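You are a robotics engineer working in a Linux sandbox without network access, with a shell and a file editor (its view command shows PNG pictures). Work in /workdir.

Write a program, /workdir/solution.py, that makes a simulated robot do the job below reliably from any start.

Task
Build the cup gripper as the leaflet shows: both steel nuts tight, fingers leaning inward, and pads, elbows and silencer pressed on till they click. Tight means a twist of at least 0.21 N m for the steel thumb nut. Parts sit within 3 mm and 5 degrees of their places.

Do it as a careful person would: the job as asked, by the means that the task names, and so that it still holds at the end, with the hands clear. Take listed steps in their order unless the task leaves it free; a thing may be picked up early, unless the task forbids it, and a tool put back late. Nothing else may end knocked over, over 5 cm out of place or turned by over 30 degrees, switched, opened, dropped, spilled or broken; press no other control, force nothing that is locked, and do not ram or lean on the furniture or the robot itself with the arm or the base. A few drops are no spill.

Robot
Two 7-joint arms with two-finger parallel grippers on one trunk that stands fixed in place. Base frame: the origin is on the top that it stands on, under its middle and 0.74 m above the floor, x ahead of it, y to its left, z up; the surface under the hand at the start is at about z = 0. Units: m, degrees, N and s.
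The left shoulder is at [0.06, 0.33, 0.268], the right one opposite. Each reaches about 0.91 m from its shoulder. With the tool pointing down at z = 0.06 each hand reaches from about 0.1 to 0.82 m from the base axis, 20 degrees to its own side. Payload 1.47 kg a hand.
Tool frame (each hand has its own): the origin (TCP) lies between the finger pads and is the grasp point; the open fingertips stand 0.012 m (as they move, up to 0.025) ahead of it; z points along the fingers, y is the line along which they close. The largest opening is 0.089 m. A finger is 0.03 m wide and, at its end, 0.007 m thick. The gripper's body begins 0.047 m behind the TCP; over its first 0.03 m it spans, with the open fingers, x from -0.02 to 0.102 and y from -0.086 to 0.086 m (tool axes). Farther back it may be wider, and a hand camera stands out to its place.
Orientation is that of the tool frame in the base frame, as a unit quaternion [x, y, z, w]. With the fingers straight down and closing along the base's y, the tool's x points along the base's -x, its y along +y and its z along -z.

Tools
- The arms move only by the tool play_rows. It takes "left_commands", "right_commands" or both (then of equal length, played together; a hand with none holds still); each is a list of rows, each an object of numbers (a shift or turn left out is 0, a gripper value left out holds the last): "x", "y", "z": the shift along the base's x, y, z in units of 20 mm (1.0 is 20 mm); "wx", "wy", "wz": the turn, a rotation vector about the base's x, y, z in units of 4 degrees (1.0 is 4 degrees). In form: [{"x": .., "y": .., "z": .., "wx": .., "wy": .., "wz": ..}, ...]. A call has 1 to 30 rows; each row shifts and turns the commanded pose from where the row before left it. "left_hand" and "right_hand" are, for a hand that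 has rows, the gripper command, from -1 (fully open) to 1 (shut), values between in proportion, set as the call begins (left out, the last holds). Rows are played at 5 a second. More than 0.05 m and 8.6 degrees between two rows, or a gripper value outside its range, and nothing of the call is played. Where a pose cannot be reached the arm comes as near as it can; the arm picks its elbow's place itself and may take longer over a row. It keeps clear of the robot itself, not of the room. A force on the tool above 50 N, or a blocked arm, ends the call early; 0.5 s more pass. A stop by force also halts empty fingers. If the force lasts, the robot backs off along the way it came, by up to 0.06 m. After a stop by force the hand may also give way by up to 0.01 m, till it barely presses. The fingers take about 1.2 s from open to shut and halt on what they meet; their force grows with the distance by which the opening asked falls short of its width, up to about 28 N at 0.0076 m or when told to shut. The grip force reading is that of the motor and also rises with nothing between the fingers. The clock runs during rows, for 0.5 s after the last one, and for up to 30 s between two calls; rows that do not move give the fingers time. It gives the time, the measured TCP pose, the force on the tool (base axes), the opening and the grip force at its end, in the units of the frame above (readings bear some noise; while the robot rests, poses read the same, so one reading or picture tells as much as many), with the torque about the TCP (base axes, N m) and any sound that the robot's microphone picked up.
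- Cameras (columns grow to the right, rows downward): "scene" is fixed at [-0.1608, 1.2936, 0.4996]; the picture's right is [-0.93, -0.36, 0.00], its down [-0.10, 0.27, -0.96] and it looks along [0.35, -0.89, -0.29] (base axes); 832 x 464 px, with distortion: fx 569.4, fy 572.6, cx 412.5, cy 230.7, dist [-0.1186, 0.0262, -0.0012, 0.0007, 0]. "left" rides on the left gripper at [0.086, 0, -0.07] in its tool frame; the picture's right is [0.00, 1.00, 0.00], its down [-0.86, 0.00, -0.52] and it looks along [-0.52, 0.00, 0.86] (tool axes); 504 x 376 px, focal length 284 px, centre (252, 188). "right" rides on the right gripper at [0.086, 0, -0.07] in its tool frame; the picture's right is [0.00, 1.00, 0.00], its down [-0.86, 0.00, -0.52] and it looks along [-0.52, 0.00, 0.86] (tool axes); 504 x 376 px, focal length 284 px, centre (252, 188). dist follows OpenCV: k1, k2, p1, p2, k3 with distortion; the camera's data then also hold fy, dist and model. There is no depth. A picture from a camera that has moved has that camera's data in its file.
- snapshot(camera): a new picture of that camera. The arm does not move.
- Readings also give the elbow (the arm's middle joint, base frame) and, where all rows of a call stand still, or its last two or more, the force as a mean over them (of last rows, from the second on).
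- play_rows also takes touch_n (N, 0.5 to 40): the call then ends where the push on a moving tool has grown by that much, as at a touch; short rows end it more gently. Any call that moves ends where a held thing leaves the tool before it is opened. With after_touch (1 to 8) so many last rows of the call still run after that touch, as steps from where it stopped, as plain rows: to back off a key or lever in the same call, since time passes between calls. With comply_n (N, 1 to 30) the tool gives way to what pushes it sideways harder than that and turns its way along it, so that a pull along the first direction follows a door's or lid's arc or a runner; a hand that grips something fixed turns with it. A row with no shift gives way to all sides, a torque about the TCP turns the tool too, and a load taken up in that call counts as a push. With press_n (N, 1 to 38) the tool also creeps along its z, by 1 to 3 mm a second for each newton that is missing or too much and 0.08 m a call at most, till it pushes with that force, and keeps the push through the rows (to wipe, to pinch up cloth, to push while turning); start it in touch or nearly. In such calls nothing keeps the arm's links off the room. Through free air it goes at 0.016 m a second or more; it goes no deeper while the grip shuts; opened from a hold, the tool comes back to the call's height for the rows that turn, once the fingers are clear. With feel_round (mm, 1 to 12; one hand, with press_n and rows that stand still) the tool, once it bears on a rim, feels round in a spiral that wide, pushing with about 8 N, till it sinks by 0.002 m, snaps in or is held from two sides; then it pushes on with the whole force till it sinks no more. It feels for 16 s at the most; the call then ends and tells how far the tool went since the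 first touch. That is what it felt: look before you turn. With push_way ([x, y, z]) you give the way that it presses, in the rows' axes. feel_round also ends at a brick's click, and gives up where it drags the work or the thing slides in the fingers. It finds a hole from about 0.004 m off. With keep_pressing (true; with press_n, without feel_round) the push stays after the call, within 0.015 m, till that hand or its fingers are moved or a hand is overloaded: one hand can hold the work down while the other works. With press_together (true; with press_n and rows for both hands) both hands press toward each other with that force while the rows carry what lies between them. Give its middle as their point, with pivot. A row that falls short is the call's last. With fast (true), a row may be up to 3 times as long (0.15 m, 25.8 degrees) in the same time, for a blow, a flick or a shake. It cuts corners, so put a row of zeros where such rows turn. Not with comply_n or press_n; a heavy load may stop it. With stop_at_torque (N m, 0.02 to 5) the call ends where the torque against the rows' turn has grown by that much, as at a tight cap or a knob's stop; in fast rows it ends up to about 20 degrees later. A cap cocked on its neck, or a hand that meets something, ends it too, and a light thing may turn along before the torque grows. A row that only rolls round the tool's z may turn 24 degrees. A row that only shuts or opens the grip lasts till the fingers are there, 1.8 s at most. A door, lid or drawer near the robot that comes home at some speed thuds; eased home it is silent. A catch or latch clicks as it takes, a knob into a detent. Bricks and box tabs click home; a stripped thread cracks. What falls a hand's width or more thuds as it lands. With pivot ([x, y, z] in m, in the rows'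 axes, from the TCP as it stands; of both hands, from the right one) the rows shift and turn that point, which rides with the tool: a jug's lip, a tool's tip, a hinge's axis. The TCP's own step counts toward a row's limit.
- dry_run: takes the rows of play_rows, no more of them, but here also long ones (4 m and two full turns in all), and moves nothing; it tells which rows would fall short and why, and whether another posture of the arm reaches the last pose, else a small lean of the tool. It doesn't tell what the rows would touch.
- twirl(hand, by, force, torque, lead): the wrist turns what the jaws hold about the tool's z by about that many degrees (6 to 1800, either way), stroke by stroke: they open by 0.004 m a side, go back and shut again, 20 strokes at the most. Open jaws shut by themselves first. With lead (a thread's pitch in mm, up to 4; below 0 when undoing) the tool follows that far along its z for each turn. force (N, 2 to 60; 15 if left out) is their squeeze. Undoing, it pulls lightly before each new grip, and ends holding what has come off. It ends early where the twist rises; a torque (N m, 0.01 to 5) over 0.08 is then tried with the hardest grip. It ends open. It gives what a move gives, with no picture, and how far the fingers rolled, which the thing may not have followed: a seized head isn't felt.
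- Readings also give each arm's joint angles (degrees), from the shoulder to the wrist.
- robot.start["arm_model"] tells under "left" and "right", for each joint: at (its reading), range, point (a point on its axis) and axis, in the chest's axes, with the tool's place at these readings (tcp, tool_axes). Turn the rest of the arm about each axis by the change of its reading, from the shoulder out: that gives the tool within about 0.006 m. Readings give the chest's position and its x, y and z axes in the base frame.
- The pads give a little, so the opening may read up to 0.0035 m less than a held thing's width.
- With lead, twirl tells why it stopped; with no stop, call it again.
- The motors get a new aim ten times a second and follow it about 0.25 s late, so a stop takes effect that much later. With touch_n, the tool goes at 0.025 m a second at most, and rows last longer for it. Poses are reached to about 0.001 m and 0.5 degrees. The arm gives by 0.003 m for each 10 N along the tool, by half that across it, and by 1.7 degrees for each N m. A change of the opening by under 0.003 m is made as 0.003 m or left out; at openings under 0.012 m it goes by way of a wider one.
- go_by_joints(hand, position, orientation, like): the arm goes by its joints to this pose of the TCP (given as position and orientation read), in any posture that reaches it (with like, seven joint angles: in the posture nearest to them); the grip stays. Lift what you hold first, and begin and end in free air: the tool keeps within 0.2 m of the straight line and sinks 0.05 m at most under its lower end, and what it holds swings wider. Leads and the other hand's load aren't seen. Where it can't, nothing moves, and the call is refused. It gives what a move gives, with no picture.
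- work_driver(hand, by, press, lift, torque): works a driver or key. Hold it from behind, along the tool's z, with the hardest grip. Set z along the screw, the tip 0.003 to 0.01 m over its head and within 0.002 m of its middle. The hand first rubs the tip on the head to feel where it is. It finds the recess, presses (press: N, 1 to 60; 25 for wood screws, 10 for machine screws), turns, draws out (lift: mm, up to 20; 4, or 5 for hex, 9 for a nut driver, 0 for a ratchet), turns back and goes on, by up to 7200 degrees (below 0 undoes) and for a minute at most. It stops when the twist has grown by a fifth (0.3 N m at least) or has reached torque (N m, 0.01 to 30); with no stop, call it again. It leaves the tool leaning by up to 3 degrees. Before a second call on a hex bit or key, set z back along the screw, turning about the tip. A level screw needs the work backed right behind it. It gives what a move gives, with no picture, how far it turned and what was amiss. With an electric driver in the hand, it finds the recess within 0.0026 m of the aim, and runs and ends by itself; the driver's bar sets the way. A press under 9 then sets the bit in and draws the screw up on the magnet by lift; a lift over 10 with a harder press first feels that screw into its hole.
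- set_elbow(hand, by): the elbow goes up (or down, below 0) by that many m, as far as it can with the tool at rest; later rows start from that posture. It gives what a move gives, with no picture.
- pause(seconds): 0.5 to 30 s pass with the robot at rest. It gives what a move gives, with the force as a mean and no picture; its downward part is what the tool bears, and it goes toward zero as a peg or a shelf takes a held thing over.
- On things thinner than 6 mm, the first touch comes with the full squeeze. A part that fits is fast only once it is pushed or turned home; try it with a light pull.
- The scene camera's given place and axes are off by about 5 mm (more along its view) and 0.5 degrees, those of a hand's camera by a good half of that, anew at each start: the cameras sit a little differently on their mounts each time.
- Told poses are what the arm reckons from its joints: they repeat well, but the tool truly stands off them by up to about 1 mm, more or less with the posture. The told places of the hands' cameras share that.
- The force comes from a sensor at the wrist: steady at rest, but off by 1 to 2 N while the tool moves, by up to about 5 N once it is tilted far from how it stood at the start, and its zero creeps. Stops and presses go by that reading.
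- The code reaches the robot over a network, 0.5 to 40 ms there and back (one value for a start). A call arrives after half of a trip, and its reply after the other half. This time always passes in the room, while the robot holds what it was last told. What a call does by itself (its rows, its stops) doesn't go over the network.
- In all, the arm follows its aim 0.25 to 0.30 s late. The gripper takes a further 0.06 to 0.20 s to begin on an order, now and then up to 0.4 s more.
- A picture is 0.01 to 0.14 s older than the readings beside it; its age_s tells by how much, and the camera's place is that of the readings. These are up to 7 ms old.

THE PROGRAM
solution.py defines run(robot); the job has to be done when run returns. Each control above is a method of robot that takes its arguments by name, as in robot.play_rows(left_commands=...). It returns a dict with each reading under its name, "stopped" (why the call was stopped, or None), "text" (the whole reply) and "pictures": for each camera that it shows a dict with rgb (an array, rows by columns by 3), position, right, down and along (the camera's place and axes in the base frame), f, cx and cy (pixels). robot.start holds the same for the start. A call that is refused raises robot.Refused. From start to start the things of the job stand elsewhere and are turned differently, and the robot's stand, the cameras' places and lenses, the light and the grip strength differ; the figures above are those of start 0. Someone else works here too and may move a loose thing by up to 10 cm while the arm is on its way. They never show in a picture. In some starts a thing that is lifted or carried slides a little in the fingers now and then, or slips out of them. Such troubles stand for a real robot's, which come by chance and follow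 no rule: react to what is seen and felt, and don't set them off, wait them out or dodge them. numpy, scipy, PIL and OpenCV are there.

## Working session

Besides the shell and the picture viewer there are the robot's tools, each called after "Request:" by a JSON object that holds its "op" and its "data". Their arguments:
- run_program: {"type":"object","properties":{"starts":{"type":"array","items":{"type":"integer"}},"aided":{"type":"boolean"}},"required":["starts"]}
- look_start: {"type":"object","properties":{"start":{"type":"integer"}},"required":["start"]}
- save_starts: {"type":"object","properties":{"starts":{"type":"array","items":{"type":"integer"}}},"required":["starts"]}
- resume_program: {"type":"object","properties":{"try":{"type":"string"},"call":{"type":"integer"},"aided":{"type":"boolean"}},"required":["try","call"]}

Start 0 reads:
time_s: 0.0
left_position: [0.4292, 0.5059, 0.2831]
left_orientation: [0.0, 1.0, 0.0, 0.0]
left_wrist_force: [0.0, 0.0, 0.0]
left_moment: [0.0, 0.0, 0.0]
left_opening: 0.0888
left_grip_force: 0.1
left_joint angles: [-45.5, -14.1, 18.1, 121.8, 4.6, 71.7, 150.6]
left_elbow: [0.0558, 0.3019, 0.5639]
right_position: [0.5078, -0.024, 0.2864]
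right_orientation: [0.0, 1.0, 0.0, 0.0]
right_wrist_force: [0.0, 0.0, 0.0]
right_moment: [0.0, 0.0, 0.0]
right_opening: 0.0888
right_grip_force: 0.0
right_joint angles: [8.2, 14.3, 30.2, 91.6, -7.3, 76.1, -140.6]
right_elbow: [0.1707, -0.287, 0.541]
chest position: [0.0001, 0.0, 0.268]
chest axes: [[1.0, 0.0, 0.0], [0.0, 1.0, 0.0], [0.0, 0.0, 1.0]]
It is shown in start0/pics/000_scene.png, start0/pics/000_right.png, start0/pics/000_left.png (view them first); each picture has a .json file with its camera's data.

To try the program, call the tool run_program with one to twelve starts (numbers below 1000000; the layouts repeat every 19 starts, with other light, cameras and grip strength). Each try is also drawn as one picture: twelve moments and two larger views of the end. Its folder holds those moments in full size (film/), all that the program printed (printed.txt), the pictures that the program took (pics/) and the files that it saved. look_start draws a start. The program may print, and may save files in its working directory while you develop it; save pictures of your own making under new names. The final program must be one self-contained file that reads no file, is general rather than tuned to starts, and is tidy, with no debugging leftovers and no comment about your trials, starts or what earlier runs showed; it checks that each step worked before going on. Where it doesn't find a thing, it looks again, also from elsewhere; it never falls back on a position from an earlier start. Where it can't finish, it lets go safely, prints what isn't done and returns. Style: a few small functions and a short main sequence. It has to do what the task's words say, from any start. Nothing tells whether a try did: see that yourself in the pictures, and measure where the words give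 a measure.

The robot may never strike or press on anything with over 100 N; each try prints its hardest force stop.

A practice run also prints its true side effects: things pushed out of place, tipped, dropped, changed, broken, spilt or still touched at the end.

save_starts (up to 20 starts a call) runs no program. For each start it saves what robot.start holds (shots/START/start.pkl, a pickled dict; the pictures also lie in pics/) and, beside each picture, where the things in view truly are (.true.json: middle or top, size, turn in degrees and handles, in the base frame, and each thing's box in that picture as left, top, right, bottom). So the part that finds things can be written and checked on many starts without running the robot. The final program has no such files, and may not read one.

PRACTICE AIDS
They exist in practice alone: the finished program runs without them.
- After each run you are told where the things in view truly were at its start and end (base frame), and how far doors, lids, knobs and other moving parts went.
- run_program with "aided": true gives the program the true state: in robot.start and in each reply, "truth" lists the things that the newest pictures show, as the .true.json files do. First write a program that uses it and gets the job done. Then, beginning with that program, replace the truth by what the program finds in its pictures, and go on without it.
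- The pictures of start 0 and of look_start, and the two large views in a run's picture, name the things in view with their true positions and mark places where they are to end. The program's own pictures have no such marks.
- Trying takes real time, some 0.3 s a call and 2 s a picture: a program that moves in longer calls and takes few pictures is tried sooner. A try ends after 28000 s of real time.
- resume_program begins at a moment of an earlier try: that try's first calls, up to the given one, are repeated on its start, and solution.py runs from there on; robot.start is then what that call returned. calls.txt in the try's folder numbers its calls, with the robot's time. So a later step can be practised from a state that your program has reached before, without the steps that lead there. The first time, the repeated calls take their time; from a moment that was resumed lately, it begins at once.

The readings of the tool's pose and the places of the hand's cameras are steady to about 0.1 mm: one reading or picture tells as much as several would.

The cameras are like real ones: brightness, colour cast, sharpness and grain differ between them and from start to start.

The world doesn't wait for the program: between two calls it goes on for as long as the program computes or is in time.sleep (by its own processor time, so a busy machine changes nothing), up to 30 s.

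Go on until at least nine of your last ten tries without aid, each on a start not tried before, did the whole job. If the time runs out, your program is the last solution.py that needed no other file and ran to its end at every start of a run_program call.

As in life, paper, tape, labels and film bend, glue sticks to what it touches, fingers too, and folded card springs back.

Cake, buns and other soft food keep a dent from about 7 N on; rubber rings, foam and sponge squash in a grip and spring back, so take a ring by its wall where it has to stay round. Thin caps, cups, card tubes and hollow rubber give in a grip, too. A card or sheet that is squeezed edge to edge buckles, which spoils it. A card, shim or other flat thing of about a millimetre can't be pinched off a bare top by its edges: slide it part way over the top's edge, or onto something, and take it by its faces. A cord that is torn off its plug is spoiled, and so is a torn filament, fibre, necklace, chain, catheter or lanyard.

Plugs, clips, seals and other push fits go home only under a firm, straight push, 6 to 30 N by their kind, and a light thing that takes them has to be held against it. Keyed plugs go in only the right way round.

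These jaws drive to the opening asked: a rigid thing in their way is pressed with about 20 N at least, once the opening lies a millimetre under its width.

```bash
cd /workdir; ls -laR . | head -50; cat start0/pics/*.json; nproc; free -g; python3 -V
```

```text
.:
total 16
drwxr-xr-x  4 agent agent 4096 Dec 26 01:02 .
drwxr-xr-x 22 root  root  4096 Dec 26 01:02 ..
drwxr-xr-x  2 agent agent 4096 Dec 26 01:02 pics
drwxr-xr-x  3 agent agent 4096 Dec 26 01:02 start0

./pics:
total 8
drwxr-xr-x 2 agent agent 4096 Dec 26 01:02 .
drwxr-xr-x 4 agent agent 4096 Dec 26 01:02 ..

./start0:
total 12
drwxr-xr-x 3 agent agent 4096 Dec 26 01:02 .
drwxr-xr-x 4 agent agent 4096 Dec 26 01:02 ..
drwxr-xr-x 2 agent agent 4096 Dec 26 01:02 pics

./start0/pics:
total 1184
drwxr-xr-x 2 agent agent   4096 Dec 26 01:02 .
drwxr-xr-x 3 agent agent   4096 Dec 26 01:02 ..
-rw-r--r-- 1 agent agent    195 Jan  1  1970 000_left.json
-rw-r--r-- 1 agent agent 270939 Jan  1  1970 000_left.png
-rw-r--r-- 1 agent agent    193 Jan  1  1970 000_right.json
-rw-r--r-- 1 agent agent 280336 Jan  1  1970 000_right.png
-rw-r--r-- 1 agent agent    279 Jan  1  1970 000_scene.json
-rw-r--r-- 1 agent agent 630899 Jan  1  1970 000_scene.png
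{"position": [0.3428, 0.5056, 0.3531], "right": [-0.0012, 1.0, 0.0003], "down": [0.8551, 0.0009, 0.5184], "along": [0.5184, 0.0008, -0.8551], "f": 283.6, "cx": 252.0, "cy": 188.0, "age_s": 0.046}{"position": [0.4223, -0.025, 0.3567], "right": [-0.001, 1.0, 0.0006], "down": [0.8551, 0.0005, 0.5184], "along": [0.5184, 0.001, -0.8551], "f": 283.6, "cx": 252.0, "cy": 188.0, "age_s": 0.053}{"position": [-0.1608, 1.2936, 0.4996], "right": [-0.9314, -0.3641, 0.0], "down": [-0.1043, 0.2669, -0.9581], "along": [0.3488, -0.8923, -0.2866], "f": 569.4, "cx": 412.5, "cy": 230.7, "fy": 572.6, "dist": [-0.1186, 0.0262, -0.0012, 0.0007, 0], "model": "radial", "age_s": 0.082}2
               total        used        free      shared  buff/cache   available
Mem:               3           0           3           0           0           3
Swap:              0           0           0
Python 3.13.15
```

View /workdir/start0/pics/000_scene.png

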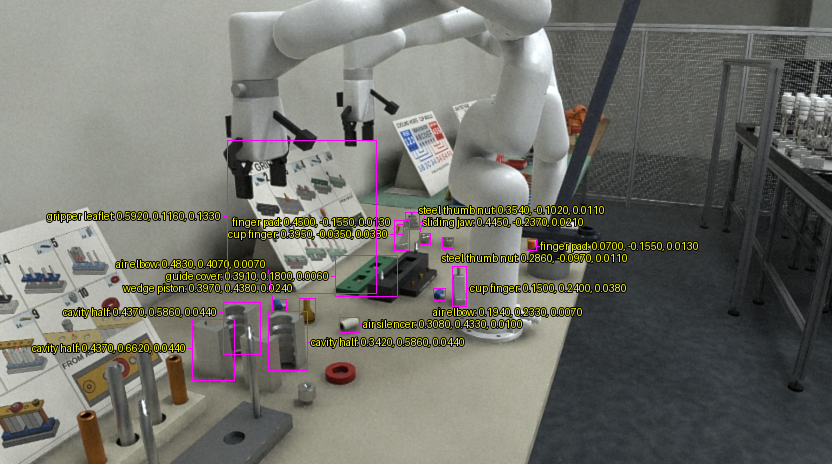

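View /workdir/start0/pics/000_right.png

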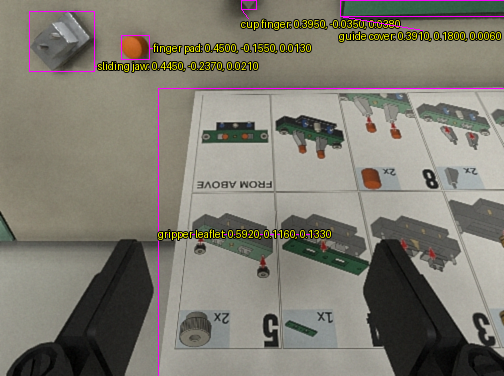

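View /workdir/start0/pics/000_left.png

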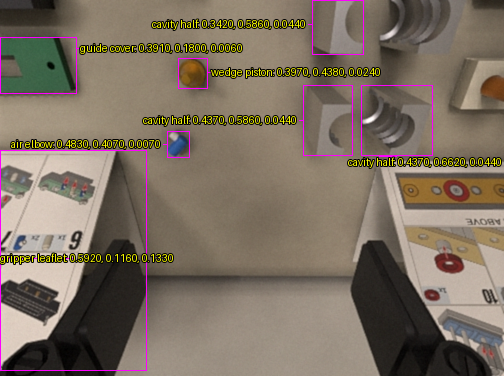

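Request:
{"op": "save_starts", "data": {"starts": [0,1,2,3,4,5,6,7,8,9,10,11,12,13,14,15,16,17,18]}}

```text
shots/0: start.pkl, pics/000_scene.true.json, pics/000_right.true.json, pics/000_left.true.json
shots/1: start.pkl, pics/000_scene.true.json, pics/000_right.true.json, pics/000_left.true.json
shots/2: start.pkl, pics/000_scene.true.json, pics/000_right.true.json, pics/000_left.true.json
shots/3: start.pkl, pics/000_scene.true.json, pics/000_right.true.json, pics/000_left.true.json
shots/4: start.pkl, pics/000_scene.true.json, pics/000_right.true.json, pics/000_left.true.json
shots/5: start.pkl, pics/000_scene.true.json, pics/000_right.true.json, pics/000_left.true.json
shots/6: start.pkl, pics/000_scene.true.json, pics/000_right.true.json, pics/000_left.true.json
shots/7: start.pkl, pics/000_scene.true.json, pics/000_right.true.json, pics/000_left.true.json
shots/8: start.pkl, pics/000_scene.true.json, pics/000_right.true.json, pics/000_left.true.json
shots/9: start.pkl, pics/000_scene.true.json, pics/000_right.true.json, pics/000_left.true.json
shots/10: start.pkl, pics/000_scene.true.json, pics/000_right.true.json, pics/000_left.true.json
shots/11: start.pkl, pics/000_scene.true.json, pics/000_right.true.json, pics/000_left.true.json
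shots/12: start.pkl, pics/000_scene.true.json, pics/000_right.true.json, pics/000_left.true.json
shots/13: start.pkl, pics/000_scene.true.json, pics/000_right.true.json, pics/000_left.true.json
shots/14: start.pkl, pics/000_scene.true.json, pics/000_right.true.json, pics/000_left.true.json
shots/15: start.pkl, pics/000_scene.true.json, pics/000_right.true.json, pics/000_left.true.json
shots/16: start.pkl, pics/000_scene.true.json, pics/000_right.true.json, pics/000_left.true.json
shots/17: start.pkl, pics/000_scene.true.json, pics/000_right.true.json, pics/000_left.true.json
shots/18: start.pkl, pics/000_scene.true.json, pics/000_right.true.json, pics/000_left.true.json
```

```bash
cd /workdir; ls -R shots/0; cat shots/0/pics/000_scene.true.json; echo; python3 -c "
import pickle
s=pickle.load(open('shots/0/start.pkl','rb'))
for k,v in s.items():
    if k=='pictures':
        for c,p in v.items(): print(c,{a:(b.shape if hasattr(b,'shape') and a=='rgb' else b) for a,b in p.items()})
    else: print(k,':',v)
"; pip list 2>/dev/null
```

```text
shots/0:
pics
start.pkl

shots/0/pics:
000_left.json
000_left.png
000_left.true.json
000_right.json
000_right.png
000_right.true.json
000_scene.json
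000_scene.png
000_scene.true.json
{"time_s": 0.0, "things": [{"name": "wedge piston", "centre": [0.397, 0.438, 0.024], "size": [0.03, 0.03, 0.048], "yaw": -155.0, "tilt": 0, "foot_top_z": [0.0, 0.048], "box": [299, 298, 315, 325]}, {"name": "cup finger", "centre": [0.395, -0.035, 0.038], "size": [0.033, 0.022, 0.076], "yaw": 47.0, "tilt": 0, "foot_top_z": [0.0, 0.076], "box": [394, 220, 409, 250]}, {"name": "sliding jaw", "centre": [0.445, -0.237, 0.021], "size": [0.063, 0.03, 0.041], "yaw": 122.0, "tilt": 0, "foot_top_z": [0.0, 0.041], "box": [405, 212, 419, 229]}, {"name": "cup finger", "centre": [0.15, 0.24, 0.038], "size": [0.033, 0.022, 0.076], "yaw": 120.0, "tilt": 0, "foot_top_z": [0.0, 0.076], "box": [452, 266, 466, 306]}, {"name": "guide cover", "centre": [0.391, 0.18, 0.006], "size": [0.226, 0.056, 0.012], "yaw": 91.0, "tilt": 0, "foot_top_z": [0.0, 0.012], "box": [335, 255, 397, 296]}, {"name": "finger pad", "centre": [0.45, -0.155, 0.013], "size": [0.022, 0.022, 0.026], "yaw": -9.0, "tilt": 0, "foot_top_z": [0.0, 0.026], "box": [397, 224, 403, 234]}, {"name": "finger pad", "centre": [0.07, -0.155, 0.013], "size": [0.022, 0.022, 0.026], "yaw": 40.0, "tilt": 0, "foot_top_z": [0.0, 0.026], "box": [527, 239, 536, 250]}, {"name": "steel thumb nut", "centre": [0.286, -0.097, 0.011], "size": [0.03, 0.03, 0.021], "yaw": 131.0, "tilt": 0, "foot_top_z": [0.0, 0.021], "box": [442, 237, 453, 248]}, {"name": "air elbow", "centre": [0.194, 0.233, 0.007], "size": [0.016, 0.024, 0.028], "yaw": 171.0, "tilt": 91, "foot_top_z": [-0.003, 0.017], "box": [433, 288, 445, 300]}, {"name": "steel thumb nut", "centre": [0.354, -0.102, 0.011], "size": [0.03, 0.03, 0.021], "yaw": -20.0, "tilt": 0, "foot_top_z": [0.0, 0.021], "box": [419, 233, 430, 244]}, {"name": "air elbow", "centre":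 [0.483, 0.407, 0.007], "size": [0.016, 0.024, 0.028], "yaw": -142.0, "tilt": 91, "foot_top_z": [-0.003, 0.017], "box": [272, 299, 286, 311]}, {"name": "air silencer", "centre": [0.308, 0.433, 0.01], "size": [0.02, 0.02, 0.036], "yaw": -114.0, "tilt": 90, "foot_top_z": [0.0, 0.02], "box": [339, 317, 359, 332]}, {"name": "cavity half", "centre": [0.437, 0.586, 0.044], "size": [0.027, 0.052, 0.088], "yaw": -90.0, "tilt": 0, "foot_top_z": [0.0, 0.088], "box": [223, 302, 260, 354]}, {"name": "gripper leaflet", "centre": [0.592, 0.116, 0.133], "size": [0.42, 0.193, 0.265], "yaw": -89.0, "tilt": 0, "foot_top_z": [0.0, 0.265], "box": [227, 140, 376, 293]}, {"name": "cavity half", "centre": [0.342, 0.586, 0.044], "size": [0.027, 0.052, 0.088], "yaw": -90.0, "tilt": 0, "foot_top_z": [0.0, 0.088], "box": [268, 311, 307, 370]}, {"name": "cavity half", "centre": [0.437, 0.662, 0.044], "size": [0.027, 0.052, 0.088], "yaw": 90.0, "tilt": 0, "foot_top_z": [0.0, 0.088], "box": [192, 319, 234, 380]}]}
stopped : None
text : time_s: 0.0
left_position: [0.4292, 0.5059, 0.2831]
left_orientation: [0.0, 1.0, 0.0, 0.0]
left_wrist_force: [0.0, 0.0, 0.0]
left_moment: [0.0, 0.0, 0.0]
left_opening: 0.0888
left_grip_force: 0.1
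left_joint angles: [-45.5, -14.1, 18.1, 121.8, 4.6, 71.7, 150.6]
left_elbow: [0.0558, 0.3019, 0.5639]
right_position: [0.5078, -0.024, 0.2864]
right_orientation: [0.0, 1.0, 0.0, 0.0]
right_wrist_force: [0.0, 0.0, 0.0]
right_moment: [0.0, 0.0, 0.0]
right_opening: 0.0888
right_grip_force: 0.0
right_joint angles: [8.2, 14.3, 30.2, 91.6, -7.3, 76.1, -140.6]
right_elbow: [0.1707, -0.287, 0.541]
chest position: [0.0001, 0.0, 0.268]
chest axes: [[1.0, 0.0, 0.0], [0.0, 1.0, 0.0], [0.0, 0.0, 1.0]]
time_s : 0.0
left_position : [0.4292, 0.5059, 0.2831]
left_orientation : [0.0, 1.0, 0.0, 0.0]
left_wrist_force : [0.0, 0.0, 0.0]
left_moment : [0.0, 0.0, 0.0]
left_opening : 0.0888
left_grip_force : 0.1
left_joint angles : [-45.5, -14.1, 18.1, 121.8, 4.6, 71.7, 150.6]
left_elbow : [0.0558, 0.3019, 0.5639]
right_position : [0.5078, -0.024, 0.2864]
right_orientation : [0.0, 1.0, 0.0, 0.0]
right_wrist_force : [0.0, 0.0, 0.0]
right_moment : [0.0, 0.0, 0.0]
right_opening : 0.0888
right_grip_force : 0.0
right_joint angles : [8.2, 14.3, 30.2, 91.6, -7.3, 76.1, -140.6]
right_elbow : [0.1707, -0.287, 0.541]
chest position : [0.0001, 0.0, 0.268]
chest axes : [[1.0, 0.0, 0.0], [0.0, 1.0, 0.0], [0.0, 0.0, 1.0]]
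scene {'position': array([-0.1608,  1.2936,  0.4996]), 'right': array([-0.9314, -0.3641,  0.    ]), 'down': array([-0.1043,  0.2669, -0.9581]), 'along': array([ 0.3488, -0.8923, -0.2866]), 'f': 569.4, 'cx': 412.5, 'cy': 230.7, 'fy': 572.6, 'dist': array([-0.1186,  0.0262, -0.0012,  0.0007,  0.    ]), 'model': 'radial', 'age_s': 0.082, 'rgb': (464, 832, 3)}
right {'position': array([ 0.4223, -0.025 ,  0.3567]), 'right': array([-1.e-03,  1.e+00,  6.e-04]), 'down': array([8.551e-01, 5.000e-04, 5.184e-01]), 'along': array([ 0.5184,  0.001 , -0.8551]), 'f': 283.6, 'cx': 252.0, 'cy': 188.0, 'age_s': 0.053, 'rgb': (376, 504, 3)}
left {'position': array([0.3428, 0.5056, 0.3531]), 'right': array([-1.2e-03,  1.0e+00,  3.0e-04]), 'down': array([0.8551, 0.0009, 0.5184]), 'along': array([ 5.184e-01,  8.000e-04, -8.551e-01]), 'f': 283.6, 'cx': 252.0, 'cy': 188.0, 'age_s': 0.046, 'rgb': (376, 504, 3)}
arm_model : {'left': {'at': [-45.54, -14.06, 18.06, 121.77, 4.55, 71.69, 150.57], 'range': [[-175.0, 175.0], [-116.0, 118.0], [-175.0, 175.0], [-3.0, 181.0], [-175.0, 175.0], [-95.0, 178.0], [-175.0, 175.0]], 'point': [[0.06, 0.33, 0.0], [0.06, 0.33, 0.0], [0.0102, 0.2792, 0.2843], [0.0557, 0.3024, 0.2964], [0.363, 0.4687, 0.262], [0.363, 0.4687, 0.262], [0.4292, 0.506, 0.165]], 'axis': [[0.0, 0.0, -1.0], [-0.7137, 0.7004, 0.0], [0.1701, 0.1734, -0.9701], [-0.468, 0.8805, 0.0753], [-0.8268, -0.4664, 0.3145], [-0.4913, 0.871, 0.0], [0.0003, 0.0002, 1.0]], 'slides': [False, False, False, False, False, False, False], 'tcp': [0.4292, 0.506, 0.0152], 'tool_axes': [[-1.0, 0.0, 0.0003], [0.0, 1.0, -0.0002], [-0.0003, -0.0002, -1.0]]}, 'right': {'at': [8.19, 14.28, 30.2, 91.58, -7.34, 76.13, -140.62], 'range': [[-175.0, 175.0], [-116.0, 118.0], [-175.0, 175.0], [-3.0, 181.0], [-175.0, 175.0], [-95.0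, 178.0], [-175.0, 175.0]], 'point': [[0.06, -0.33, 0.0], [0.06, -0.33, 0.0], [0.1315, -0.3197, 0.284], [0.1713, -0.2873, 0.2728], [0.4488, -0.0723, 0.2653], [0.4488, -0.0723, 0.2653], [0.5076, -0.024, 0.1683]], 'axis': [[0.0, 0.0, 1.0], [-0.1425, 0.9898, 0.0], [0.2442, 0.0352, 0.9691], [-0.6057, 0.786, 0.1241], [0.7503, 0.616, -0.2398], [-0.6345, 0.7729, 0.0001], [-0.0001, 0.0001, -1.0]], 'slides': [False, False, False, False, False, False, False], 'tcp': [0.5075, -0.024, 0.0185], 'tool_axes': [[-1.0, -0.0001, 0.0001], [-0.0001, 1.0, 0.0001], [-0.0001, 0.0001, -1.0]]}}
```

```bash
cd /workdir; python3 -c "
import cv2, scipy, numpy, PIL
print(cv2.__version__, scipy.__version__, numpy.__version__, PIL.__version__)
"; python3 -m pip list 2>/dev/null; which gcc g++ cc clang; python3 - <<'E'
import json,pickle
for s in range(19):
    seen={}
    for c in ['scene','left','right']:
        for t in json.load(open(f'shots/{s}/pics/000_{c}.true.json'))['things']:
            seen[(t['name'],tuple(t['centre']))]=t
    st=pickle.load(open(f'shots/{s}/start.pkl','rb'))
    print('START',s,st['left_position'],st['right_position'],st['pictures']['scene']['position'], st['chest position'])
    for k in sorted(seen):
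        t=seen[k]
        print('   ',t['name'],t['centre'],t['size'],t['yaw'],t['tilt'],{a:b for a,b in t.items() if a not in ('name','centre','size','yaw','tilt','box','foot_top_z')} or '')
E
```

```text
4.12.0 1.16.1 2.3.5 12.3.0
START 0 [0.4292, 0.5059, 0.2831] [0.5078, -0.024, 0.2864] [-0.1608  1.2936  0.4996] [0.0001, 0.0, 0.268]
    air elbow [0.194, 0.233, 0.007] [0.016, 0.024, 0.028] 171.0 91 
    air elbow [0.483, 0.407, 0.007] [0.016, 0.024, 0.028] -142.0 91 
    air silencer [0.308, 0.433, 0.01] [0.02, 0.02, 0.036] -114.0 90 
    cavity half [0.342, 0.586, 0.044] [0.027, 0.052, 0.088] -90.0 0 
    cavity half [0.437, 0.586, 0.044] [0.027, 0.052, 0.088] -90.0 0 
    cavity half [0.437, 0.662, 0.044] [0.027, 0.052, 0.088] 90.0 0 
    cup finger [0.15, 0.24, 0.038] [0.033, 0.022, 0.076] 120.0 0 
    cup finger [0.395, -0.035, 0.038] [0.033, 0.022, 0.076] 47.0 0 
    finger pad [0.07, -0.155, 0.013] [0.022, 0.022, 0.026] 40.0 0 
    finger pad [0.45, -0.155, 0.013] [0.022, 0.022, 0.026] -9.0 0 
    gripper leaflet [0.592, 0.116, 0.133] [0.42, 0.193, 0.265] -89.0 0 
    guide cover [0.391, 0.18, 0.006] [0.226, 0.056, 0.012] 91.0 0 
    sliding jaw [0.445, -0.237, 0.021] [0.063, 0.03, 0.041] 122.0 0 
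    steel thumb nut [0.286, -0.097, 0.011] [0.03, 0.03, 0.021] 131.0 0 
    steel thumb nut [0.354, -0.102, 0.011] [0.03, 0.03, 0.021] -20.0 0 
    wedge piston [0.397, 0.438, 0.024] [0.03, 0.03, 0.048] -155.0 0 
START 1 [0.4057, 0.4703, 0.3431] [0.5149, -0.027, 0.3397] [ 0.0678 -0.1307  1.0487] [0.0, -0.0, 0.2681]
    air elbow [0.295, 0.288, 0.007] [0.016, 0.024, 0.028] -176.0 91 
    air elbow [0.418, 0.307, 0.007] [0.016, 0.024, 0.028] -87.0 91 
    air silencer [0.366, 0.335, 0.01] [0.02, 0.02, 0.036] -43.0 90 
    cavity half [0.342, 0.537, 0.044] [0.027, 0.052, 0.088] -90.0 0 
    cavity half [0.437, 0.537, 0.044] [0.027, 0.052, 0.088] -90.0 0 
    cup finger [0.301, -0.275, 0.038] [0.033, 0.022, 0.076] -4.0 0 
    cup finger [0.436, -0.086, 0.038] [0.033, 0.022, 0.076] 178.0 0 
    finger pad [0.086, 0.05, 0.013] [0.022, 0.022, 0.026] -64.0 0 
    finger pad [0.199, -0.202, 0.013] [0.022, 0.022, 0.026] 102.0 0 
    gripper leaflet [0.586, 0.154, 0.133] [0.42, 0.193, 0.265] -87.0 0 
    guide cover [0.399, 0.072, 0.006] [0.226, 0.056, 0.012] 79.0 0 
    sliding jaw [0.218, 0.325, 0.021] [0.063, 0.03, 0.041] 68.0 0 
    sliding jaw [0.246, -0.097, 0.021] [0.063, 0.03, 0.041] -54.0 0 
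    steel thumb nut [0.132, 0.063, 0.011] [0.03, 0.03, 0.021] -178.0 0 
    steel thumb nut [0.353, -0.163, 0.011] [0.03, 0.03, 0.021] 55.0 0 
    wedge piston [0.149, 0.175, 0.024] [0.03, 0.03, 0.048] 129.0 0 
START 2 [0.5025, -0.0213, 0.2754] [0.0681, -0.7299, 0.2755] [-0.2866 -0.3211  1.3972] [0.0002, 0.0, 0.2681]
    air elbow [0.117, -0.195, 0.007] [0.016, 0.024, 0.028] -42.0 91 
    air elbow [0.456, -0.085, 0.007] [0.016, 0.024, 0.028] -97.0 91 
    air silencer [0.183, -0.132, 0.01] [0.02, 0.02, 0.036] 100.0 90 
    cavity half [0.342, 0.086, 0.044] [0.027, 0.052, 0.088] -90.0 0 
    cavity half [0.342, 0.162, 0.044] [0.027, 0.052, 0.088] 90.0 0 
    cavity half [0.437, 0.086, 0.044] [0.027, 0.052, 0.088] -90.0 0 
    cavity half [0.437, 0.162, 0.044] [0.027, 0.052, 0.088] 90.0 0 
    cup finger [0.243, -0.573, 0.038] [0.033, 0.022, 0.076] 72.0 0 
    cup finger [0.44, -0.57, 0.038] [0.033, 0.022, 0.076] 93.0 0 
    finger pad [0.138, -0.671, 0.013] [0.022, 0.022, 0.026] -157.0 0 
    finger pad [0.376, -0.626, 0.013] [0.022, 0.022, 0.026] 67.0 0 
    guide cover [0.406, -0.255, 0.006] [0.226, 0.056, 0.012] -80.0 0 
    sliding jaw [0.103, -0.55, 0.021] [0.063, 0.03, 0.041] -139.0 0 
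    sliding jaw [0.319, -0.76, 0.021] [0.063, 0.03, 0.041] -14.0 0 
    steel thumb nut [0.13, -0.479, 0.011] [0.03, 0.03, 0.021] 18.0 0 
    wedge piston [0.317, -0.025, 0.024] [0.03, 0.03, 0.048] 110.0 0 
START 3 [0.4515, 0.3887, 0.2779] [0.3903, -0.0309, 0.3041] [-0.0969 -0.011   0.7843] [0.0001, 0.0002, 0.268]
    air elbow [0.155, 0.113, 0.007] [0.016, 0.024, 0.028] -35.0 91 
    air elbow [0.163, 0.226, 0.007] [0.016, 0.024, 0.028] -72.0 91 
    air silencer [0.39, 0.258, 0.01] [0.02, 0.02, 0.036] 51.0 90 
    cavity half [0.292, 0.437, 0.044] [0.027, 0.052, 0.088] -90.0 0 
    cavity half [0.387, 0.437, 0.044] [0.027, 0.052, 0.088] -90.0 0 
    cavity half [0.387, 0.512, 0.044] [0.027, 0.052, 0.088] 90.0 0 
    cup finger [0.272, -0.173, 0.038] [0.033, 0.022, 0.076] -81.0 0 
    cup finger [0.411, -0.276, 0.038] [0.033, 0.022, 0.076] -118.0 0 
    finger pad [0.157, -0.04, 0.013] [0.022, 0.022, 0.026] -145.0 0 
    finger pad [0.164, -0.117, 0.013] [0.022, 0.022, 0.026] -85.0 0 
    guide cover [0.384, 0.021, 0.006] [0.226, 0.056, 0.012] 97.0 0 
    sliding jaw [0.152, -0.221, 0.021] [0.063, 0.03, 0.041] 142.0 0 
    sliding jaw [0.263, -0.278, 0.021] [0.063, 0.03, 0.041] 62.0 0 
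    steel thumb nut [0.168, -0.342, 0.011] [0.03, 0.03, 0.021] -105.0 0 
    steel thumb nut [0.398, -0.173, 0.011] [0.03, 0.03, 0.021] 113.0 0 
    wedge piston [0.274, 0.233, 0.024] [0.03, 0.03, 0.048] 55.0 0 
START 4 [0.3782, 0.3933, 0.3264] [0.4563, 0.0782, 0.267] [-0.4069 -0.4932  0.3224] [0.0001, 0.0, 0.2679]
    air elbow [0.362, 0.272, 0.007] [0.016, 0.024, 0.028] 78.0 91 
    air elbow [0.481, 0.378, 0.007] [0.016, 0.024, 0.028] -153.0 91 
    air silencer [0.179, 0.334, 0.01] [0.02, 0.02, 0.036] 30.0 90 
    cavity half [0.342, 0.587, 0.044] [0.027, 0.052, 0.088] -90.0 0 
    cavity half [0.342, 0.662, 0.044] [0.027, 0.052, 0.088] 90.0 0 
    cavity half [0.437, 0.587, 0.044] [0.027, 0.052, 0.088] -90.0 0 
    cup finger [0.344, 0.037, 0.038] [0.033, 0.022, 0.076] -175.0 0 
    cup finger [0.379, -0.029, 0.038] [0.033, 0.022, 0.076] -157.0 0 
    finger pad [0.221, -0.142, 0.013] [0.022, 0.022, 0.026] -94.0 0 
    gripper housing [0.288, 0.185, 0.032] [0.226, 0.094, 0.064] -90.0 0 
    gripper leaflet [0.624, 0.15, 0.133] [0.42, 0.193, 0.265] -90.0 0 
    guide cover [0.437, 0.128, 0.006] [0.226, 0.056, 0.012] -95.0 0 
    sliding jaw [0.131, -0.053, 0.021] [0.063, 0.03, 0.041] 67.0 0 
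    sliding jaw [0.267, 0.039, 0.021] [0.063, 0.03, 0.041] -5.0 0 
    steel thumb nut [0.3, -0.118, 0.011] [0.03, 0.03, 0.021] 108.0 0 
    steel thumb nut [0.44, -0.158, 0.011] [0.03, 0.03, 0.021] 22.0 0 
START 5 [0.4429, 0.4724, 0.3122] [0.4568, 0.0745, 0.2458] [-0.0953  0.0175  0.7872] [-0.0002, -0.0001, 0.2681]
    air elbow [0.226, 0.331, 0.007] [0.016, 0.024, 0.028] 106.0 91 
    air elbow [0.27, 0.257, 0.007] [0.016, 0.024, 0.028] 72.0 91 
    air silencer [0.307, 0.345, 0.01] [0.02, 0.02, 0.036] 110.0 90 
    cavity half [0.437, 0.487, 0.044] [0.027, 0.052, 0.088] -90.0 0 
    cavity half [0.437, 0.562, 0.044] [0.027, 0.052, 0.088] 90.0 0 
    cup finger [0.1, 0.099, 0.038] [0.033, 0.022, 0.076] 29.0 0 
    cup finger [0.169, 0.137, 0.038] [0.033, 0.022, 0.076] 82.0 0 
    finger pad [0.26, -0.228, 0.013] [0.022, 0.022, 0.026] -103.0 0 
    finger pad [0.333, -0.13, 0.013] [0.022, 0.022, 0.026] 123.0 0 
    gripper housing [0.288, 0.085, 0.032] [0.226, 0.094, 0.064] -90.0 0 
    gripper leaflet [0.61, 0.003, 0.133] [0.42, 0.193, 0.265] -89.0 0 
    guide cover [0.454, 0.042, 0.006] [0.226, 0.056, 0.012] 87.0 0 
    sliding jaw [0.268, -0.069, 0.021] [0.063, 0.03, 0.041] 158.0 0 
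    sliding jaw [0.381, 0.051, 0.021] [0.063, 0.03, 0.041] -95.0 0 
    steel thumb nut [0.105, -0.085, 0.011] [0.03, 0.03, 0.021] 144.0 0 
    steel thumb nut [0.142, -0.199, 0.011] [0.03, 0.03, 0.021] -176.0 0 
START 6 [0.4107, 0.408, 0.2552] [0.4597, -0.0537, 0.3457] [-0.11    0.0277  0.7788] [-0.0001, 0.0001, 0.2679]
    air elbow [0.229, 0.23, 0.007] [0.016, 0.024, 0.028] -107.0 91 
    air elbow [0.296, 0.269, 0.007] [0.016, 0.024, 0.028] 151.0 91 
    air silencer [0.091, 0.181, 0.01] [0.02, 0.02, 0.036] -85.0 90 
    cavity half [0.292, 0.487, 0.044] [0.027, 0.052, 0.088] -90.0 0 
    cavity half [0.292, 0.562, 0.044] [0.027, 0.052, 0.088] 90.0 0 
    cavity half [0.387, 0.487, 0.044] [0.027, 0.052, 0.088] -90.0 0 
    cavity half [0.387, 0.562, 0.044] [0.027, 0.052, 0.088] 90.0 0 
    cup finger [0.081, -0.105, 0.038] [0.033, 0.022, 0.076] -142.0 0 
    cup finger [0.123, -0.032, 0.038] [0.033, 0.022, 0.076] 176.0 0 
    finger pad [0.369, -0.221, 0.013] [0.022, 0.022, 0.026] -57.0 0 
    finger pad [0.426, -0.064, 0.013] [0.022, 0.022, 0.026] -24.0 0 
    guide cover [0.371, 0.083, 0.006] [0.226, 0.056, 0.012] 76.0 0 
    sliding jaw [0.177, -0.116, 0.021] [0.063, 0.03, 0.041] -91.0 0 
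    sliding jaw [0.234, -0.236, 0.021] [0.063, 0.03, 0.041] 4.0 0 
    steel thumb nut [0.249, -0.122, 0.011] [0.03, 0.03, 0.021] -113.0 0 
    steel thumb nut [0.354, -0.118, 0.011] [0.03, 0.03, 0.021] -79.0 0 
START 7 [0.4553, 0.0829, 0.2608] [0.4092, -0.2161, 0.3232] [ 0.0906 -0.0544  1.0296] [0.0, 0.0001, 0.2679]
    air elbow [0.193, -0.014, 0.007] [0.016, 0.024, 0.028] -161.0 91 
    air elbow [0.406, 0.094, 0.007] [0.016, 0.024, 0.028] -168.0 91 
    air silencer [0.132, 0.189, 0.01] [0.02, 0.02, 0.036] -126.0 90 
    cavity half [0.342, 0.287, 0.044] [0.027, 0.052, 0.088] -90.0 0 
    cavity half [0.437, 0.287, 0.044] [0.027, 0.052, 0.088] -90.0 0 
    cup finger [0.277, -0.32, 0.038] [0.033, 0.022, 0.076] -17.0 0 
    cup finger [0.337, -0.364, 0.038] [0.033, 0.022, 0.076] 2.0 0 
    finger pad [0.226, -0.432, 0.013] [0.022, 0.022, 0.026] -5.0 0 
    finger pad [0.246, -0.266, 0.013] [0.022, 0.022, 0.026] -80.0 0 
    gripper leaflet [0.614, -0.143, 0.133] [0.42, 0.193, 0.265] -87.0 0 
    guide cover [0.426, -0.151, 0.006] [0.226, 0.056, 0.012] -89.0 0 
    sliding jaw [0.156, -0.166, 0.021] [0.063, 0.03, 0.041] 43.0 0 
    sliding jaw [0.179, -0.29, 0.021] [0.063, 0.03, 0.041] 2.0 0 
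    steel thumb nut [0.306, -0.457, 0.011] [0.03, 0.03, 0.021] 52.0 0 
    steel thumb nut [0.442, -0.418, 0.011] [0.03, 0.03, 0.021] 92.0 0 
    wedge piston [0.255, 0.111, 0.024] [0.03, 0.03, 0.048] -114.0 0 
START 8 [0.4065, 0.4352, 0.2852] [0.462, -0.0252, 0.3023] [0.0024 0.0609 1.0428] [-0.0, -0.0, 0.2681]
    air elbow [0.355, 0.292, 0.007] [0.016, 0.024, 0.028] 53.0 91 
    air elbow [0.442, 0.275, 0.007] [0.016, 0.024, 0.028] 103.0 91 
    air silencer [0.343, 0.368, 0.01] [0.02, 0.02, 0.036] 121.0 90 
    cavity half [0.292, 0.536, 0.044] [0.027, 0.052, 0.088] -90.0 0 
    cavity half [0.387, 0.536, 0.044] [0.027, 0.052, 0.088] -90.0 0 
    cup finger [0.167, -0.053, 0.038] [0.033, 0.022, 0.076] 77.0 0 
    cup finger [0.293, -0.263, 0.038] [0.033, 0.022, 0.076] -10.0 0 
    finger pad [0.257, -0.192, 0.013] [0.022, 0.022, 0.026] 77.0 0 
    finger pad [0.304, -0.054, 0.013] [0.022, 0.022, 0.026] -160.0 0 
    gripper leaflet [0.563, 0.024, 0.133] [0.42, 0.193, 0.265] -91.0 0 
    guide cover [0.354, 0.106, 0.006] [0.226, 0.056, 0.012] -84.0 0 
    sliding jaw [0.215, -0.288, 0.021] [0.063, 0.03, 0.041] 114.0 0 
    sliding jaw [0.37, -0.145, 0.021] [0.063, 0.03, 0.041] 9.0 0 
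    steel thumb nut [0.074, -0.101, 0.011] [0.03, 0.03, 0.021] -53.0 0 
    steel thumb nut [0.231, -0.063, 0.011] [0.03, 0.03, 0.021] -57.0 0 
    wedge piston [0.3, 0.289, 0.024] [0.03, 0.03, 0.048] 124.0 0 
START 9 [0.4349, 0.1591, 0.2727] [0.3993, -0.234, 0.3081] [-0.0946 -1.1826  0.58  ] [-0.0001, -0.0, 0.2681]
    air elbow [0.202, -0.168, 0.007] [0.016, 0.024, 0.028] 60.0 91 
    air silencer [0.323, 0.303, 0.01] [0.02, 0.02, 0.036] 12.0 90 
    cavity half [0.292, 0.437, 0.044] [0.027, 0.052, 0.088] -90.0 0 
    cavity half [0.387, 0.437, 0.044] [0.027, 0.052, 0.088] -90.0 0 
    cavity half [0.387, 0.512, 0.044] [0.027, 0.052, 0.088] 90.0 0 
    cup finger [0.176, -0.252, 0.038] [0.033, 0.022, 0.076] -45.0 0 
    cup finger [0.383, -0.102, 0.038] [0.033, 0.022, 0.076] -78.0 0 
    finger pad [0.227, -0.327, 0.013] [0.022, 0.022, 0.026] 113.0 0 
    finger pad [0.485, -0.345, 0.013] [0.022, 0.022, 0.026] -132.0 0 
    gripper housing [0.238, 0.035, 0.032] [0.226, 0.094, 0.064] -90.0 0 
    gripper leaflet [0.565, -0.091, 0.133] [0.42, 0.193, 0.265] -87.0 0 
    guide cover [0.348, 0.084, 0.006] [0.226, 0.056, 0.012] 98.0 0 
    sliding jaw [0.262, -0.19, 0.021] [0.063, 0.03, 0.041] -97.0 0 
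    sliding jaw [0.369, -0.249, 0.021] [0.063, 0.03, 0.041] -47.0 0 
    steel thumb nut [0.381, -0.402, 0.011] [0.03, 0.03, 0.021] 61.0 0 
    wedge piston [0.471, 0.205, 0.024] [0.03, 0.03, 0.048] -70.0 0 
START 10 [0.3839, 0.0754, 0.2831] [0.4233, -0.261, 0.2778] [-0.0933 -0.0826  1.037 ] [0.0002, 0.0001, 0.2682]
    air elbow [0.184, 0.19, 0.007] [0.016, 0.024, 0.028] -169.0 91 
    air elbow [0.252, 0.146, 0.007] [0.016, 0.024, 0.028] 121.0 91 
    air silencer [0.108, 0.016, 0.01] [0.02, 0.02, 0.036] -122.0 90 
    cavity half [0.387, 0.387, 0.044] [0.027, 0.052, 0.088] -90.0 0 
    cup finger [0.122, -0.237, 0.038] [0.033, 0.022, 0.076] -66.0 0 
    cup finger [0.215, -0.406, 0.038] [0.033, 0.022, 0.076] -124.0 0 
    finger pad [0.153, -0.109, 0.013] [0.022, 0.022, 0.026] 52.0 0 
    finger pad [0.416, -0.117, 0.013] [0.022, 0.022, 0.026] -173.0 0 
    gripper housing [0.238, -0.015, 0.032] [0.226, 0.094, 0.064] -90.0 0 
    gripper leaflet [0.565, -0.022, 0.133] [0.42, 0.193, 0.265] -90.0 0 
    guide cover [0.348, -0.001, 0.006] [0.226, 0.056, 0.012] -89.0 0 
    sliding jaw [0.195, -0.176, 0.021] [0.063, 0.03, 0.041] 155.0 0 
    sliding jaw [0.467, -0.391, 0.021] [0.063, 0.03, 0.041] 31.0 0 
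    steel thumb nut [0.329, -0.354, 0.011] [0.03, 0.03, 0.021] 113.0 0 
    steel thumb nut [0.368, -0.178, 0.011] [0.03, 0.03, 0.021] 28.0 0 
    wedge piston [0.366, 0.156, 0.024] [0.03, 0.03, 0.048] 62.0 0 
START 11 [0.3727, 0.2739, 0.297] [0.4592, -0.06, 0.2586] [0.0957 0.8208 0.5365] [-0.0, 0.0001, 0.268]
    air elbow [0.24, 0.233, 0.007] [0.016, 0.024, 0.028] 67.0 91 
    air elbow [0.448, 0.31, 0.007] [0.016, 0.024, 0.028] -39.0 91 
    air silencer [0.316, 0.227, 0.01] [0.02, 0.02, 0.036] 4.0 90 
    cavity half [0.292, 0.436, 0.044] [0.027, 0.052, 0.088] -90.0 0 
    cavity half [0.387, 0.436, 0.044] [0.027, 0.052, 0.088] -90.0 0 
    cavity half [0.387, 0.512, 0.044] [0.027, 0.052, 0.088] 90.0 0 
    cup finger [0.253, -0.261, 0.038] [0.033, 0.022, 0.076] -91.0 0 
    finger pad [0.238, -0.12, 0.013] [0.022, 0.022, 0.026] 97.0 0 
    finger pad [0.295, -0.216, 0.013] [0.022, 0.022, 0.026] -117.0 0 
    gripper housing [0.238, 0.035, 0.032] [0.226, 0.094, 0.064] -90.0 0 
    gripper leaflet [0.57, -0.019, 0.133] [0.42, 0.193, 0.265] -92.0 0 
    guide cover [0.343, 0.01, 0.006] [0.226, 0.056, 0.012] 94.0 0 
    sliding jaw [0.138, -0.006, 0.021] [0.063, 0.03, 0.041] -136.0 0 
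    steel thumb nut [0.347, -0.226, 0.011] [0.03, 0.03, 0.021] 30.0 0 
    steel thumb nut [0.425, -0.025, 0.011] [0.03, 0.03, 0.021] 23.0 0 
    wedge piston [0.397, 0.245, 0.024] [0.03, 0.03, 0.048] 24.0 0 
START 12 [0.4391, 0.1447, 0.2898] [0.4278, -0.1773, 0.2818] [-0.0317 -0.2166  1.0647] [0.0001, 0.0001, 0.2679]
    air elbow [0.133, 0.017, 0.007] [0.016, 0.024, 0.028] -130.0 91 
    air elbow [0.412, 0.022, 0.007] [0.016, 0.024, 0.028] 49.0 91 
    air silencer [0.125, 0.161, 0.01] [0.02, 0.02, 0.036] 29.0 90 
    cavity half [0.437, 0.387, 0.044] [0.027, 0.052, 0.088] -90.0 0 
    cup finger [0.187, -0.227, 0.038] [0.033, 0.022, 0.076] 87.0 0 
    cup finger [0.372, 0.111, 0.038] [0.033, 0.022, 0.076] -153.0 0 
    finger pad [0.297, -0.441, 0.013] [0.022, 0.022, 0.026] -135.0 0 
    finger pad [0.573, -0.355, 0.013] [0.022, 0.022, 0.026] -98.0 0 
    gripper housing [0.288, -0.015, 0.032] [0.226, 0.094, 0.064] -90.0 0 
    gripper leaflet [0.611, -0.054, 0.133] [0.42, 0.193, 0.265] -90.0 0 
    guide cover [0.387, -0.145, 0.006] [0.226, 0.056, 0.012] -87.0 0 
    sliding jaw [0.14, -0.077, 0.021] [0.063, 0.03, 0.041] 54.0 0 
    sliding jaw [0.274, -0.227, 0.021] [0.063, 0.03, 0.041] 14.0 0 
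    steel thumb nut [0.362, -0.34, 0.011] [0.03, 0.03, 0.021] 20.0 0 
    steel thumb nut [0.47, -0.089, 0.011] [0.03, 0.03, 0.021] 49.0 0 
    wedge piston [0.428, 0.289, 0.024] [0.03, 0.03, 0.048] 176.0 0 
START 13 [0.3636, 0.1455, 0.3461] [0.4198, -0.1945, 0.2504] [-0.1062 -0.1735  1.0369] [-0.0001, 0.0, 0.2681]
    air elbow [0.076, 0.052, 0.007] [0.016, 0.024, 0.028] 22.0 91 
    air elbow [0.25, 0.206, 0.007] [0.016, 0.024, 0.028] -92.0 91 
    air silencer [0.204, 0.262, 0.01] [0.02, 0.02, 0.036] -12.0 90 
    cavity half [0.387, 0.387, 0.044] [0.027, 0.052, 0.088] -90.0 0 
    cup finger [0.086, -0.031, 0.038] [0.033, 0.022, 0.076] -154.0 0 
    cup finger [0.31, -0.458, 0.038] [0.033, 0.022, 0.076] -113.0 0 
    finger pad [0.298, -0.314, 0.013] [0.022, 0.022, 0.026] -79.0 0 
    finger pad [0.443, -0.287, 0.013] [0.022, 0.022, 0.026] 24.0 0 
    gripper housing [0.238, -0.015, 0.032] [0.226, 0.094, 0.064] -90.0 0 
    gripper leaflet [0.526, -0.032, 0.133] [0.42, 0.193, 0.265] -95.0 0 
    guide cover [0.359, 0.084, 0.006] [0.226, 0.056, 0.012] -91.0 0 
    sliding jaw [0.069, -0.197, 0.021] [0.063, 0.03, 0.041] 151.0 0 
    sliding jaw [0.216, -0.303, 0.021] [0.063, 0.03, 0.041] 118.0 0 
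    steel thumb nut [0.321, -0.228, 0.011] [0.03, 0.03, 0.021] 101.0 0 
    steel thumb nut [0.372, -0.344, 0.011] [0.03, 0.03, 0.021] 54.0 0 
    wedge piston [0.294, 0.277, 0.024] [0.03, 0.03, 0.048] -112.0 0 
START 14 [0.3757, 0.1114, 0.3212] [0.3963, -0.2385, 0.3201] [-0.0175  0.0777  1.0135] [-0.0001, -0.0001, 0.2678]
    air elbow [0.174, 0.062, 0.007] [0.016, 0.024, 0.028] 137.0 91 
    air elbow [0.331, 0.096, 0.007] [0.016, 0.024, 0.028] -120.0 91 
    air silencer [0.142, 0.173, 0.01] [0.02, 0.02, 0.036] 94.0 90 
    cavity half [0.342, 0.287, 0.044] [0.027, 0.052, 0.088] -90.0 0 
    cavity half [0.437, 0.287, 0.044] [0.027, 0.052, 0.088] -90.0 0 
    cup finger [0.326, -0.363, 0.038] [0.033, 0.022, 0.076] -53.0 0 
    cup finger [0.464, -0.5, 0.038] [0.033, 0.022, 0.076] -46.0 0 
    finger pad [0.374, -0.165, 0.013] [0.022, 0.022, 0.026] -134.0 0 
    finger pad [0.465, -0.407, 0.013] [0.022, 0.022, 0.026] 166.0 0 
    gripper leaflet [0.621, -0.194, 0.133] [0.42, 0.193, 0.265] -91.0 0 
    guide cover [0.426, 0.075, 0.006] [0.226, 0.056, 0.012] -107.0 0 
    sliding jaw [0.302, 0.037, 0.021] [0.063, 0.03, 0.041] -170.0 0 
    sliding jaw [0.456, -0.159, 0.021] [0.063, 0.03, 0.041] 31.0 0 
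    steel thumb nut [0.182, -0.176, 0.011] [0.03, 0.03, 0.021] 37.0 0 
    steel thumb nut [0.464, -0.256, 0.011] [0.03, 0.03, 0.021] 106.0 0 
    wedge piston [0.184, -0.036, 0.024] [0.03, 0.03, 0.048] -117.0 0 
START 15 [0.4618, 0.2686, 0.2574] [0.4424, -0.1381, 0.2536] [-0.1337 -1.1007  0.6836] [0.0001, -0.0001, 0.268]
    air elbow [0.371, 0.017, 0.007] [0.016, 0.024, 0.028] -106.0 91 
    air silencer [0.362, 0.197, 0.01] [0.02, 0.02, 0.036] -2.0 90 
    cavity half [0.342, 0.436, 0.044] [0.027, 0.052, 0.088] -90.0 0 
    cavity half [0.437, 0.436, 0.044] [0.027, 0.052, 0.088] -90.0 0 
    cup finger [0.487, -0.229, 0.038] [0.033, 0.022, 0.076] -3.0 0 
    cup finger [0.555, -0.288, 0.038] [0.033, 0.022, 0.076] -135.0 0 
    finger pad [0.359, -0.303, 0.013] [0.022, 0.022, 0.026] 168.0 0 
    finger pad [0.413, -0.187, 0.013] [0.022, 0.022, 0.026] -40.0 0 
    gripper housing [0.288, 0.035, 0.032] [0.226, 0.094, 0.064] -90.0 0 
    gripper leaflet [0.608, 0.066, 0.133] [0.42, 0.193, 0.265] -85.0 0 
    guide cover [0.441, 0.01, 0.006] [0.226, 0.056, 0.012] -85.0 0 
    sliding jaw [0.17, -0.161, 0.021] [0.063, 0.03, 0.041] -57.0 0 
    sliding jaw [0.348, -0.366, 0.021] [0.063, 0.03, 0.041] 55.0 0 
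    steel thumb nut [0.027, -0.132, 0.011] [0.03, 0.03, 0.021] -93.0 0 
    steel thumb nut [0.193, -0.251, 0.011] [0.03, 0.03, 0.021] 84.0 0 
    wedge piston [0.374, 0.3, 0.024] [0.03, 0.03, 0.048] 42.0 0 
START 16 [0.4059, 0.3732, 0.3041] [0.4624, -0.0063, 0.3414] [-0.0565  0.0077  1.0739] [-0.0, -0.0001, 0.2681]
    air elbow [0.153, 0.159, 0.007] [0.016, 0.024, 0.028] 107.0 91 
    air elbow [0.301, 0.287, 0.007] [0.016, 0.024, 0.028] 162.0 91 
    air silencer [0.084, 0.216, 0.01] [0.02, 0.02, 0.036] 67.0 90 
    cavity half [0.292, 0.436, 0.044] [0.027, 0.052, 0.088] -90.0 0 
    cavity half [0.387, 0.436, 0.044] [0.027, 0.052, 0.088] -90.0 0 
    cup finger [0.253, -0.308, 0.038] [0.033, 0.022, 0.076] -108.0 0 
    cup finger [0.341, -0.059, 0.038] [0.033, 0.022, 0.076] -133.0 0 
    finger pad [0.336, -0.28, 0.013] [0.022, 0.022, 0.026] 125.0 0 
    finger pad [0.555, -0.299, 0.013] [0.022, 0.022, 0.026] -178.0 0 
    gripper leaflet [0.565, 0.035, 0.133] [0.42, 0.193, 0.265] -90.0 0 
    guide cover [0.392, 0.118, 0.006] [0.226, 0.056, 0.012] -98.0 0 
    sliding jaw [0.103, -0.046, 0.021] [0.063, 0.03, 0.041] -4.0 0 
    sliding jaw [0.106, 0.067, 0.021] [0.063, 0.03, 0.041] -69.0 0 
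    steel thumb nut [0.157, -0.208, 0.011] [0.03, 0.03, 0.021] 176.0 0 
    steel thumb nut [0.225, -0.412, 0.011] [0.03, 0.03, 0.021] 6.0 0 
    wedge piston [0.187, 0.278, 0.024] [0.03, 0.03, 0.048] 150.0 0 
START 17 [0.4506, 0.1048, 0.2705] [0.4266, -0.246, 0.3536] [ 0.0736 -0.0721  1.0952] [-0.0, 0.0, 0.268]
    air elbow [0.104, 0.044, 0.007] [0.016, 0.024, 0.028] 166.0 91 
    air elbow [0.168, 0.112, 0.007] [0.016, 0.024, 0.028] 54.0 91 
    air silencer [0.4, 0.249, 0.01] [0.02, 0.02, 0.036] 142.0 90 
    cavity half [0.342, 0.387, 0.044] [0.027, 0.052, 0.088] -90.0 0 
    cavity half [0.437, 0.387, 0.044] [0.027, 0.052, 0.088] -90.0 0 
    cup finger [0.14, -0.074, 0.038] [0.033, 0.022, 0.076] 117.0 0 
    cup finger [0.516, -0.304, 0.038] [0.033, 0.022, 0.076] 78.0 0 
    finger pad [0.386, -0.3, 0.013] [0.022, 0.022, 0.026] -32.0 0 
    gripper housing [0.288, -0.015, 0.032] [0.226, 0.094, 0.064] -90.0 0 
    gripper leaflet [0.613, 0.01, 0.133] [0.42, 0.193, 0.265] -88.0 0 
    guide cover [0.397, -0.069, 0.006] [0.226, 0.056, 0.012] -82.0 0 
    sliding jaw [0.19, -0.284, 0.021] [0.063, 0.03, 0.041] 177.0 0 
    sliding jaw [0.492, -0.385, 0.021] [0.063, 0.03, 0.041] 37.0 0 
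    steel thumb nut [0.297, -0.199, 0.011] [0.03, 0.03, 0.021] 23.0 0 
    steel thumb nut [0.311, -0.28, 0.011] [0.03, 0.03, 0.021] 52.0 0 
    wedge piston [0.247, 0.136, 0.024] [0.03, 0.03, 0.048] 133.0 0 
START 18 [0.4051, 0.2243, 0.3087] [0.3693, -0.1298, 0.3536] [-0.0535  0.1459  1.0049] [-0.0001, 0.0, 0.268]
    air elbow [0.128, 0.056, 0.007] [0.016, 0.024, 0.028] 12.0 91 
    air elbow [0.165, 0.111, 0.007] [0.016, 0.024, 0.028] 128.0 91 
    air silencer [0.41, 0.158, 0.01] [0.02, 0.02, 0.036] 57.0 90 
    cavity half [0.342, 0.437, 0.044] [0.027, 0.052, 0.088] -90.0 0 
    cavity half [0.437, 0.437, 0.044] [0.027, 0.052, 0.088] -90.0 0 
    cup finger [0.297, -0.375, 0.038] [0.033, 0.022, 0.076] 40.0 0 
    cup finger [0.38, -0.193, 0.038] [0.033, 0.022, 0.076] 32.0 0 
    finger pad [0.285, -0.219, 0.013] [0.022, 0.022, 0.026] 111.0 0 
    finger pad [0.343, -0.267, 0.013] [0.022, 0.022, 0.026] 166.0 0 
    gripper leaflet [0.586, 0.096, 0.133] [0.42, 0.193, 0.265] -87.0 0 
    guide cover [0.407, 0.0, 0.006] [0.226, 0.056, 0.012] -83.0 0 
    sliding jaw [0.215, -0.284, 0.021] [0.063, 0.03, 0.041] -60.0 0 
    sliding jaw [0.237, -0.143, 0.021] [0.063, 0.03, 0.041] -43.0 0 
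    steel thumb nut [0.158, -0.117, 0.011] [0.03, 0.03, 0.021] 7.0 0 
    steel thumb nut [0.449, -0.227, 0.011] [0.03, 0.03, 0.021] -54.0 0 
    wedge piston [0.309, 0.317, 0.024] [0.03, 0.03, 0.048] 97.0 0 which: no gcc in (/usr/local/sbin:/usr/local/bin:/usr/sbin:/usr/bin:/sbin:/bin)
which: no g++ in (/usr/local/sbin:/usr/local/bin:/usr/sbin:/usr/bin:/sbin:/bin)
which: no cc in (/usr/local/sbin:/usr/local/bin:/usr/sbin:/usr/bin:/sbin:/bin)
which: no clang in (/usr/local/sbin:/usr/local/bin:/usr/sbin:/usr/bin:/sbin:/bin)
```

```bash
cd /workdir; python3 - <<'E'
import cv2, numpy as np
ims=[cv2.imread(f'shots/{s}/pics/000_scene.png') for s in range(19)]
print([i.shape for i in ims])
ims=[cv2.resize(i,(832,464)) for i in ims]
cv2.imwrite('m1.png',np.vstack([np.hstack(ims[1:3]),np.hstack(ims[3:5]),np.hstack(ims[5:7])]))
E
```

```text
[(464, 832, 3), (464, 832, 3), (464, 832, 3), (464, 832, 3), (464, 832, 3), (464, 832, 3), (464, 832, 3), (464, 832, 3), (464, 832, 3), (464, 832, 3), (464, 832, 3), (464, 832, 3), (464, 832, 3), (464, 832, 3), (464, 832, 3), (464, 832, 3), (464, 832, 3), (464, 832, 3), (464, 832, 3)]
```

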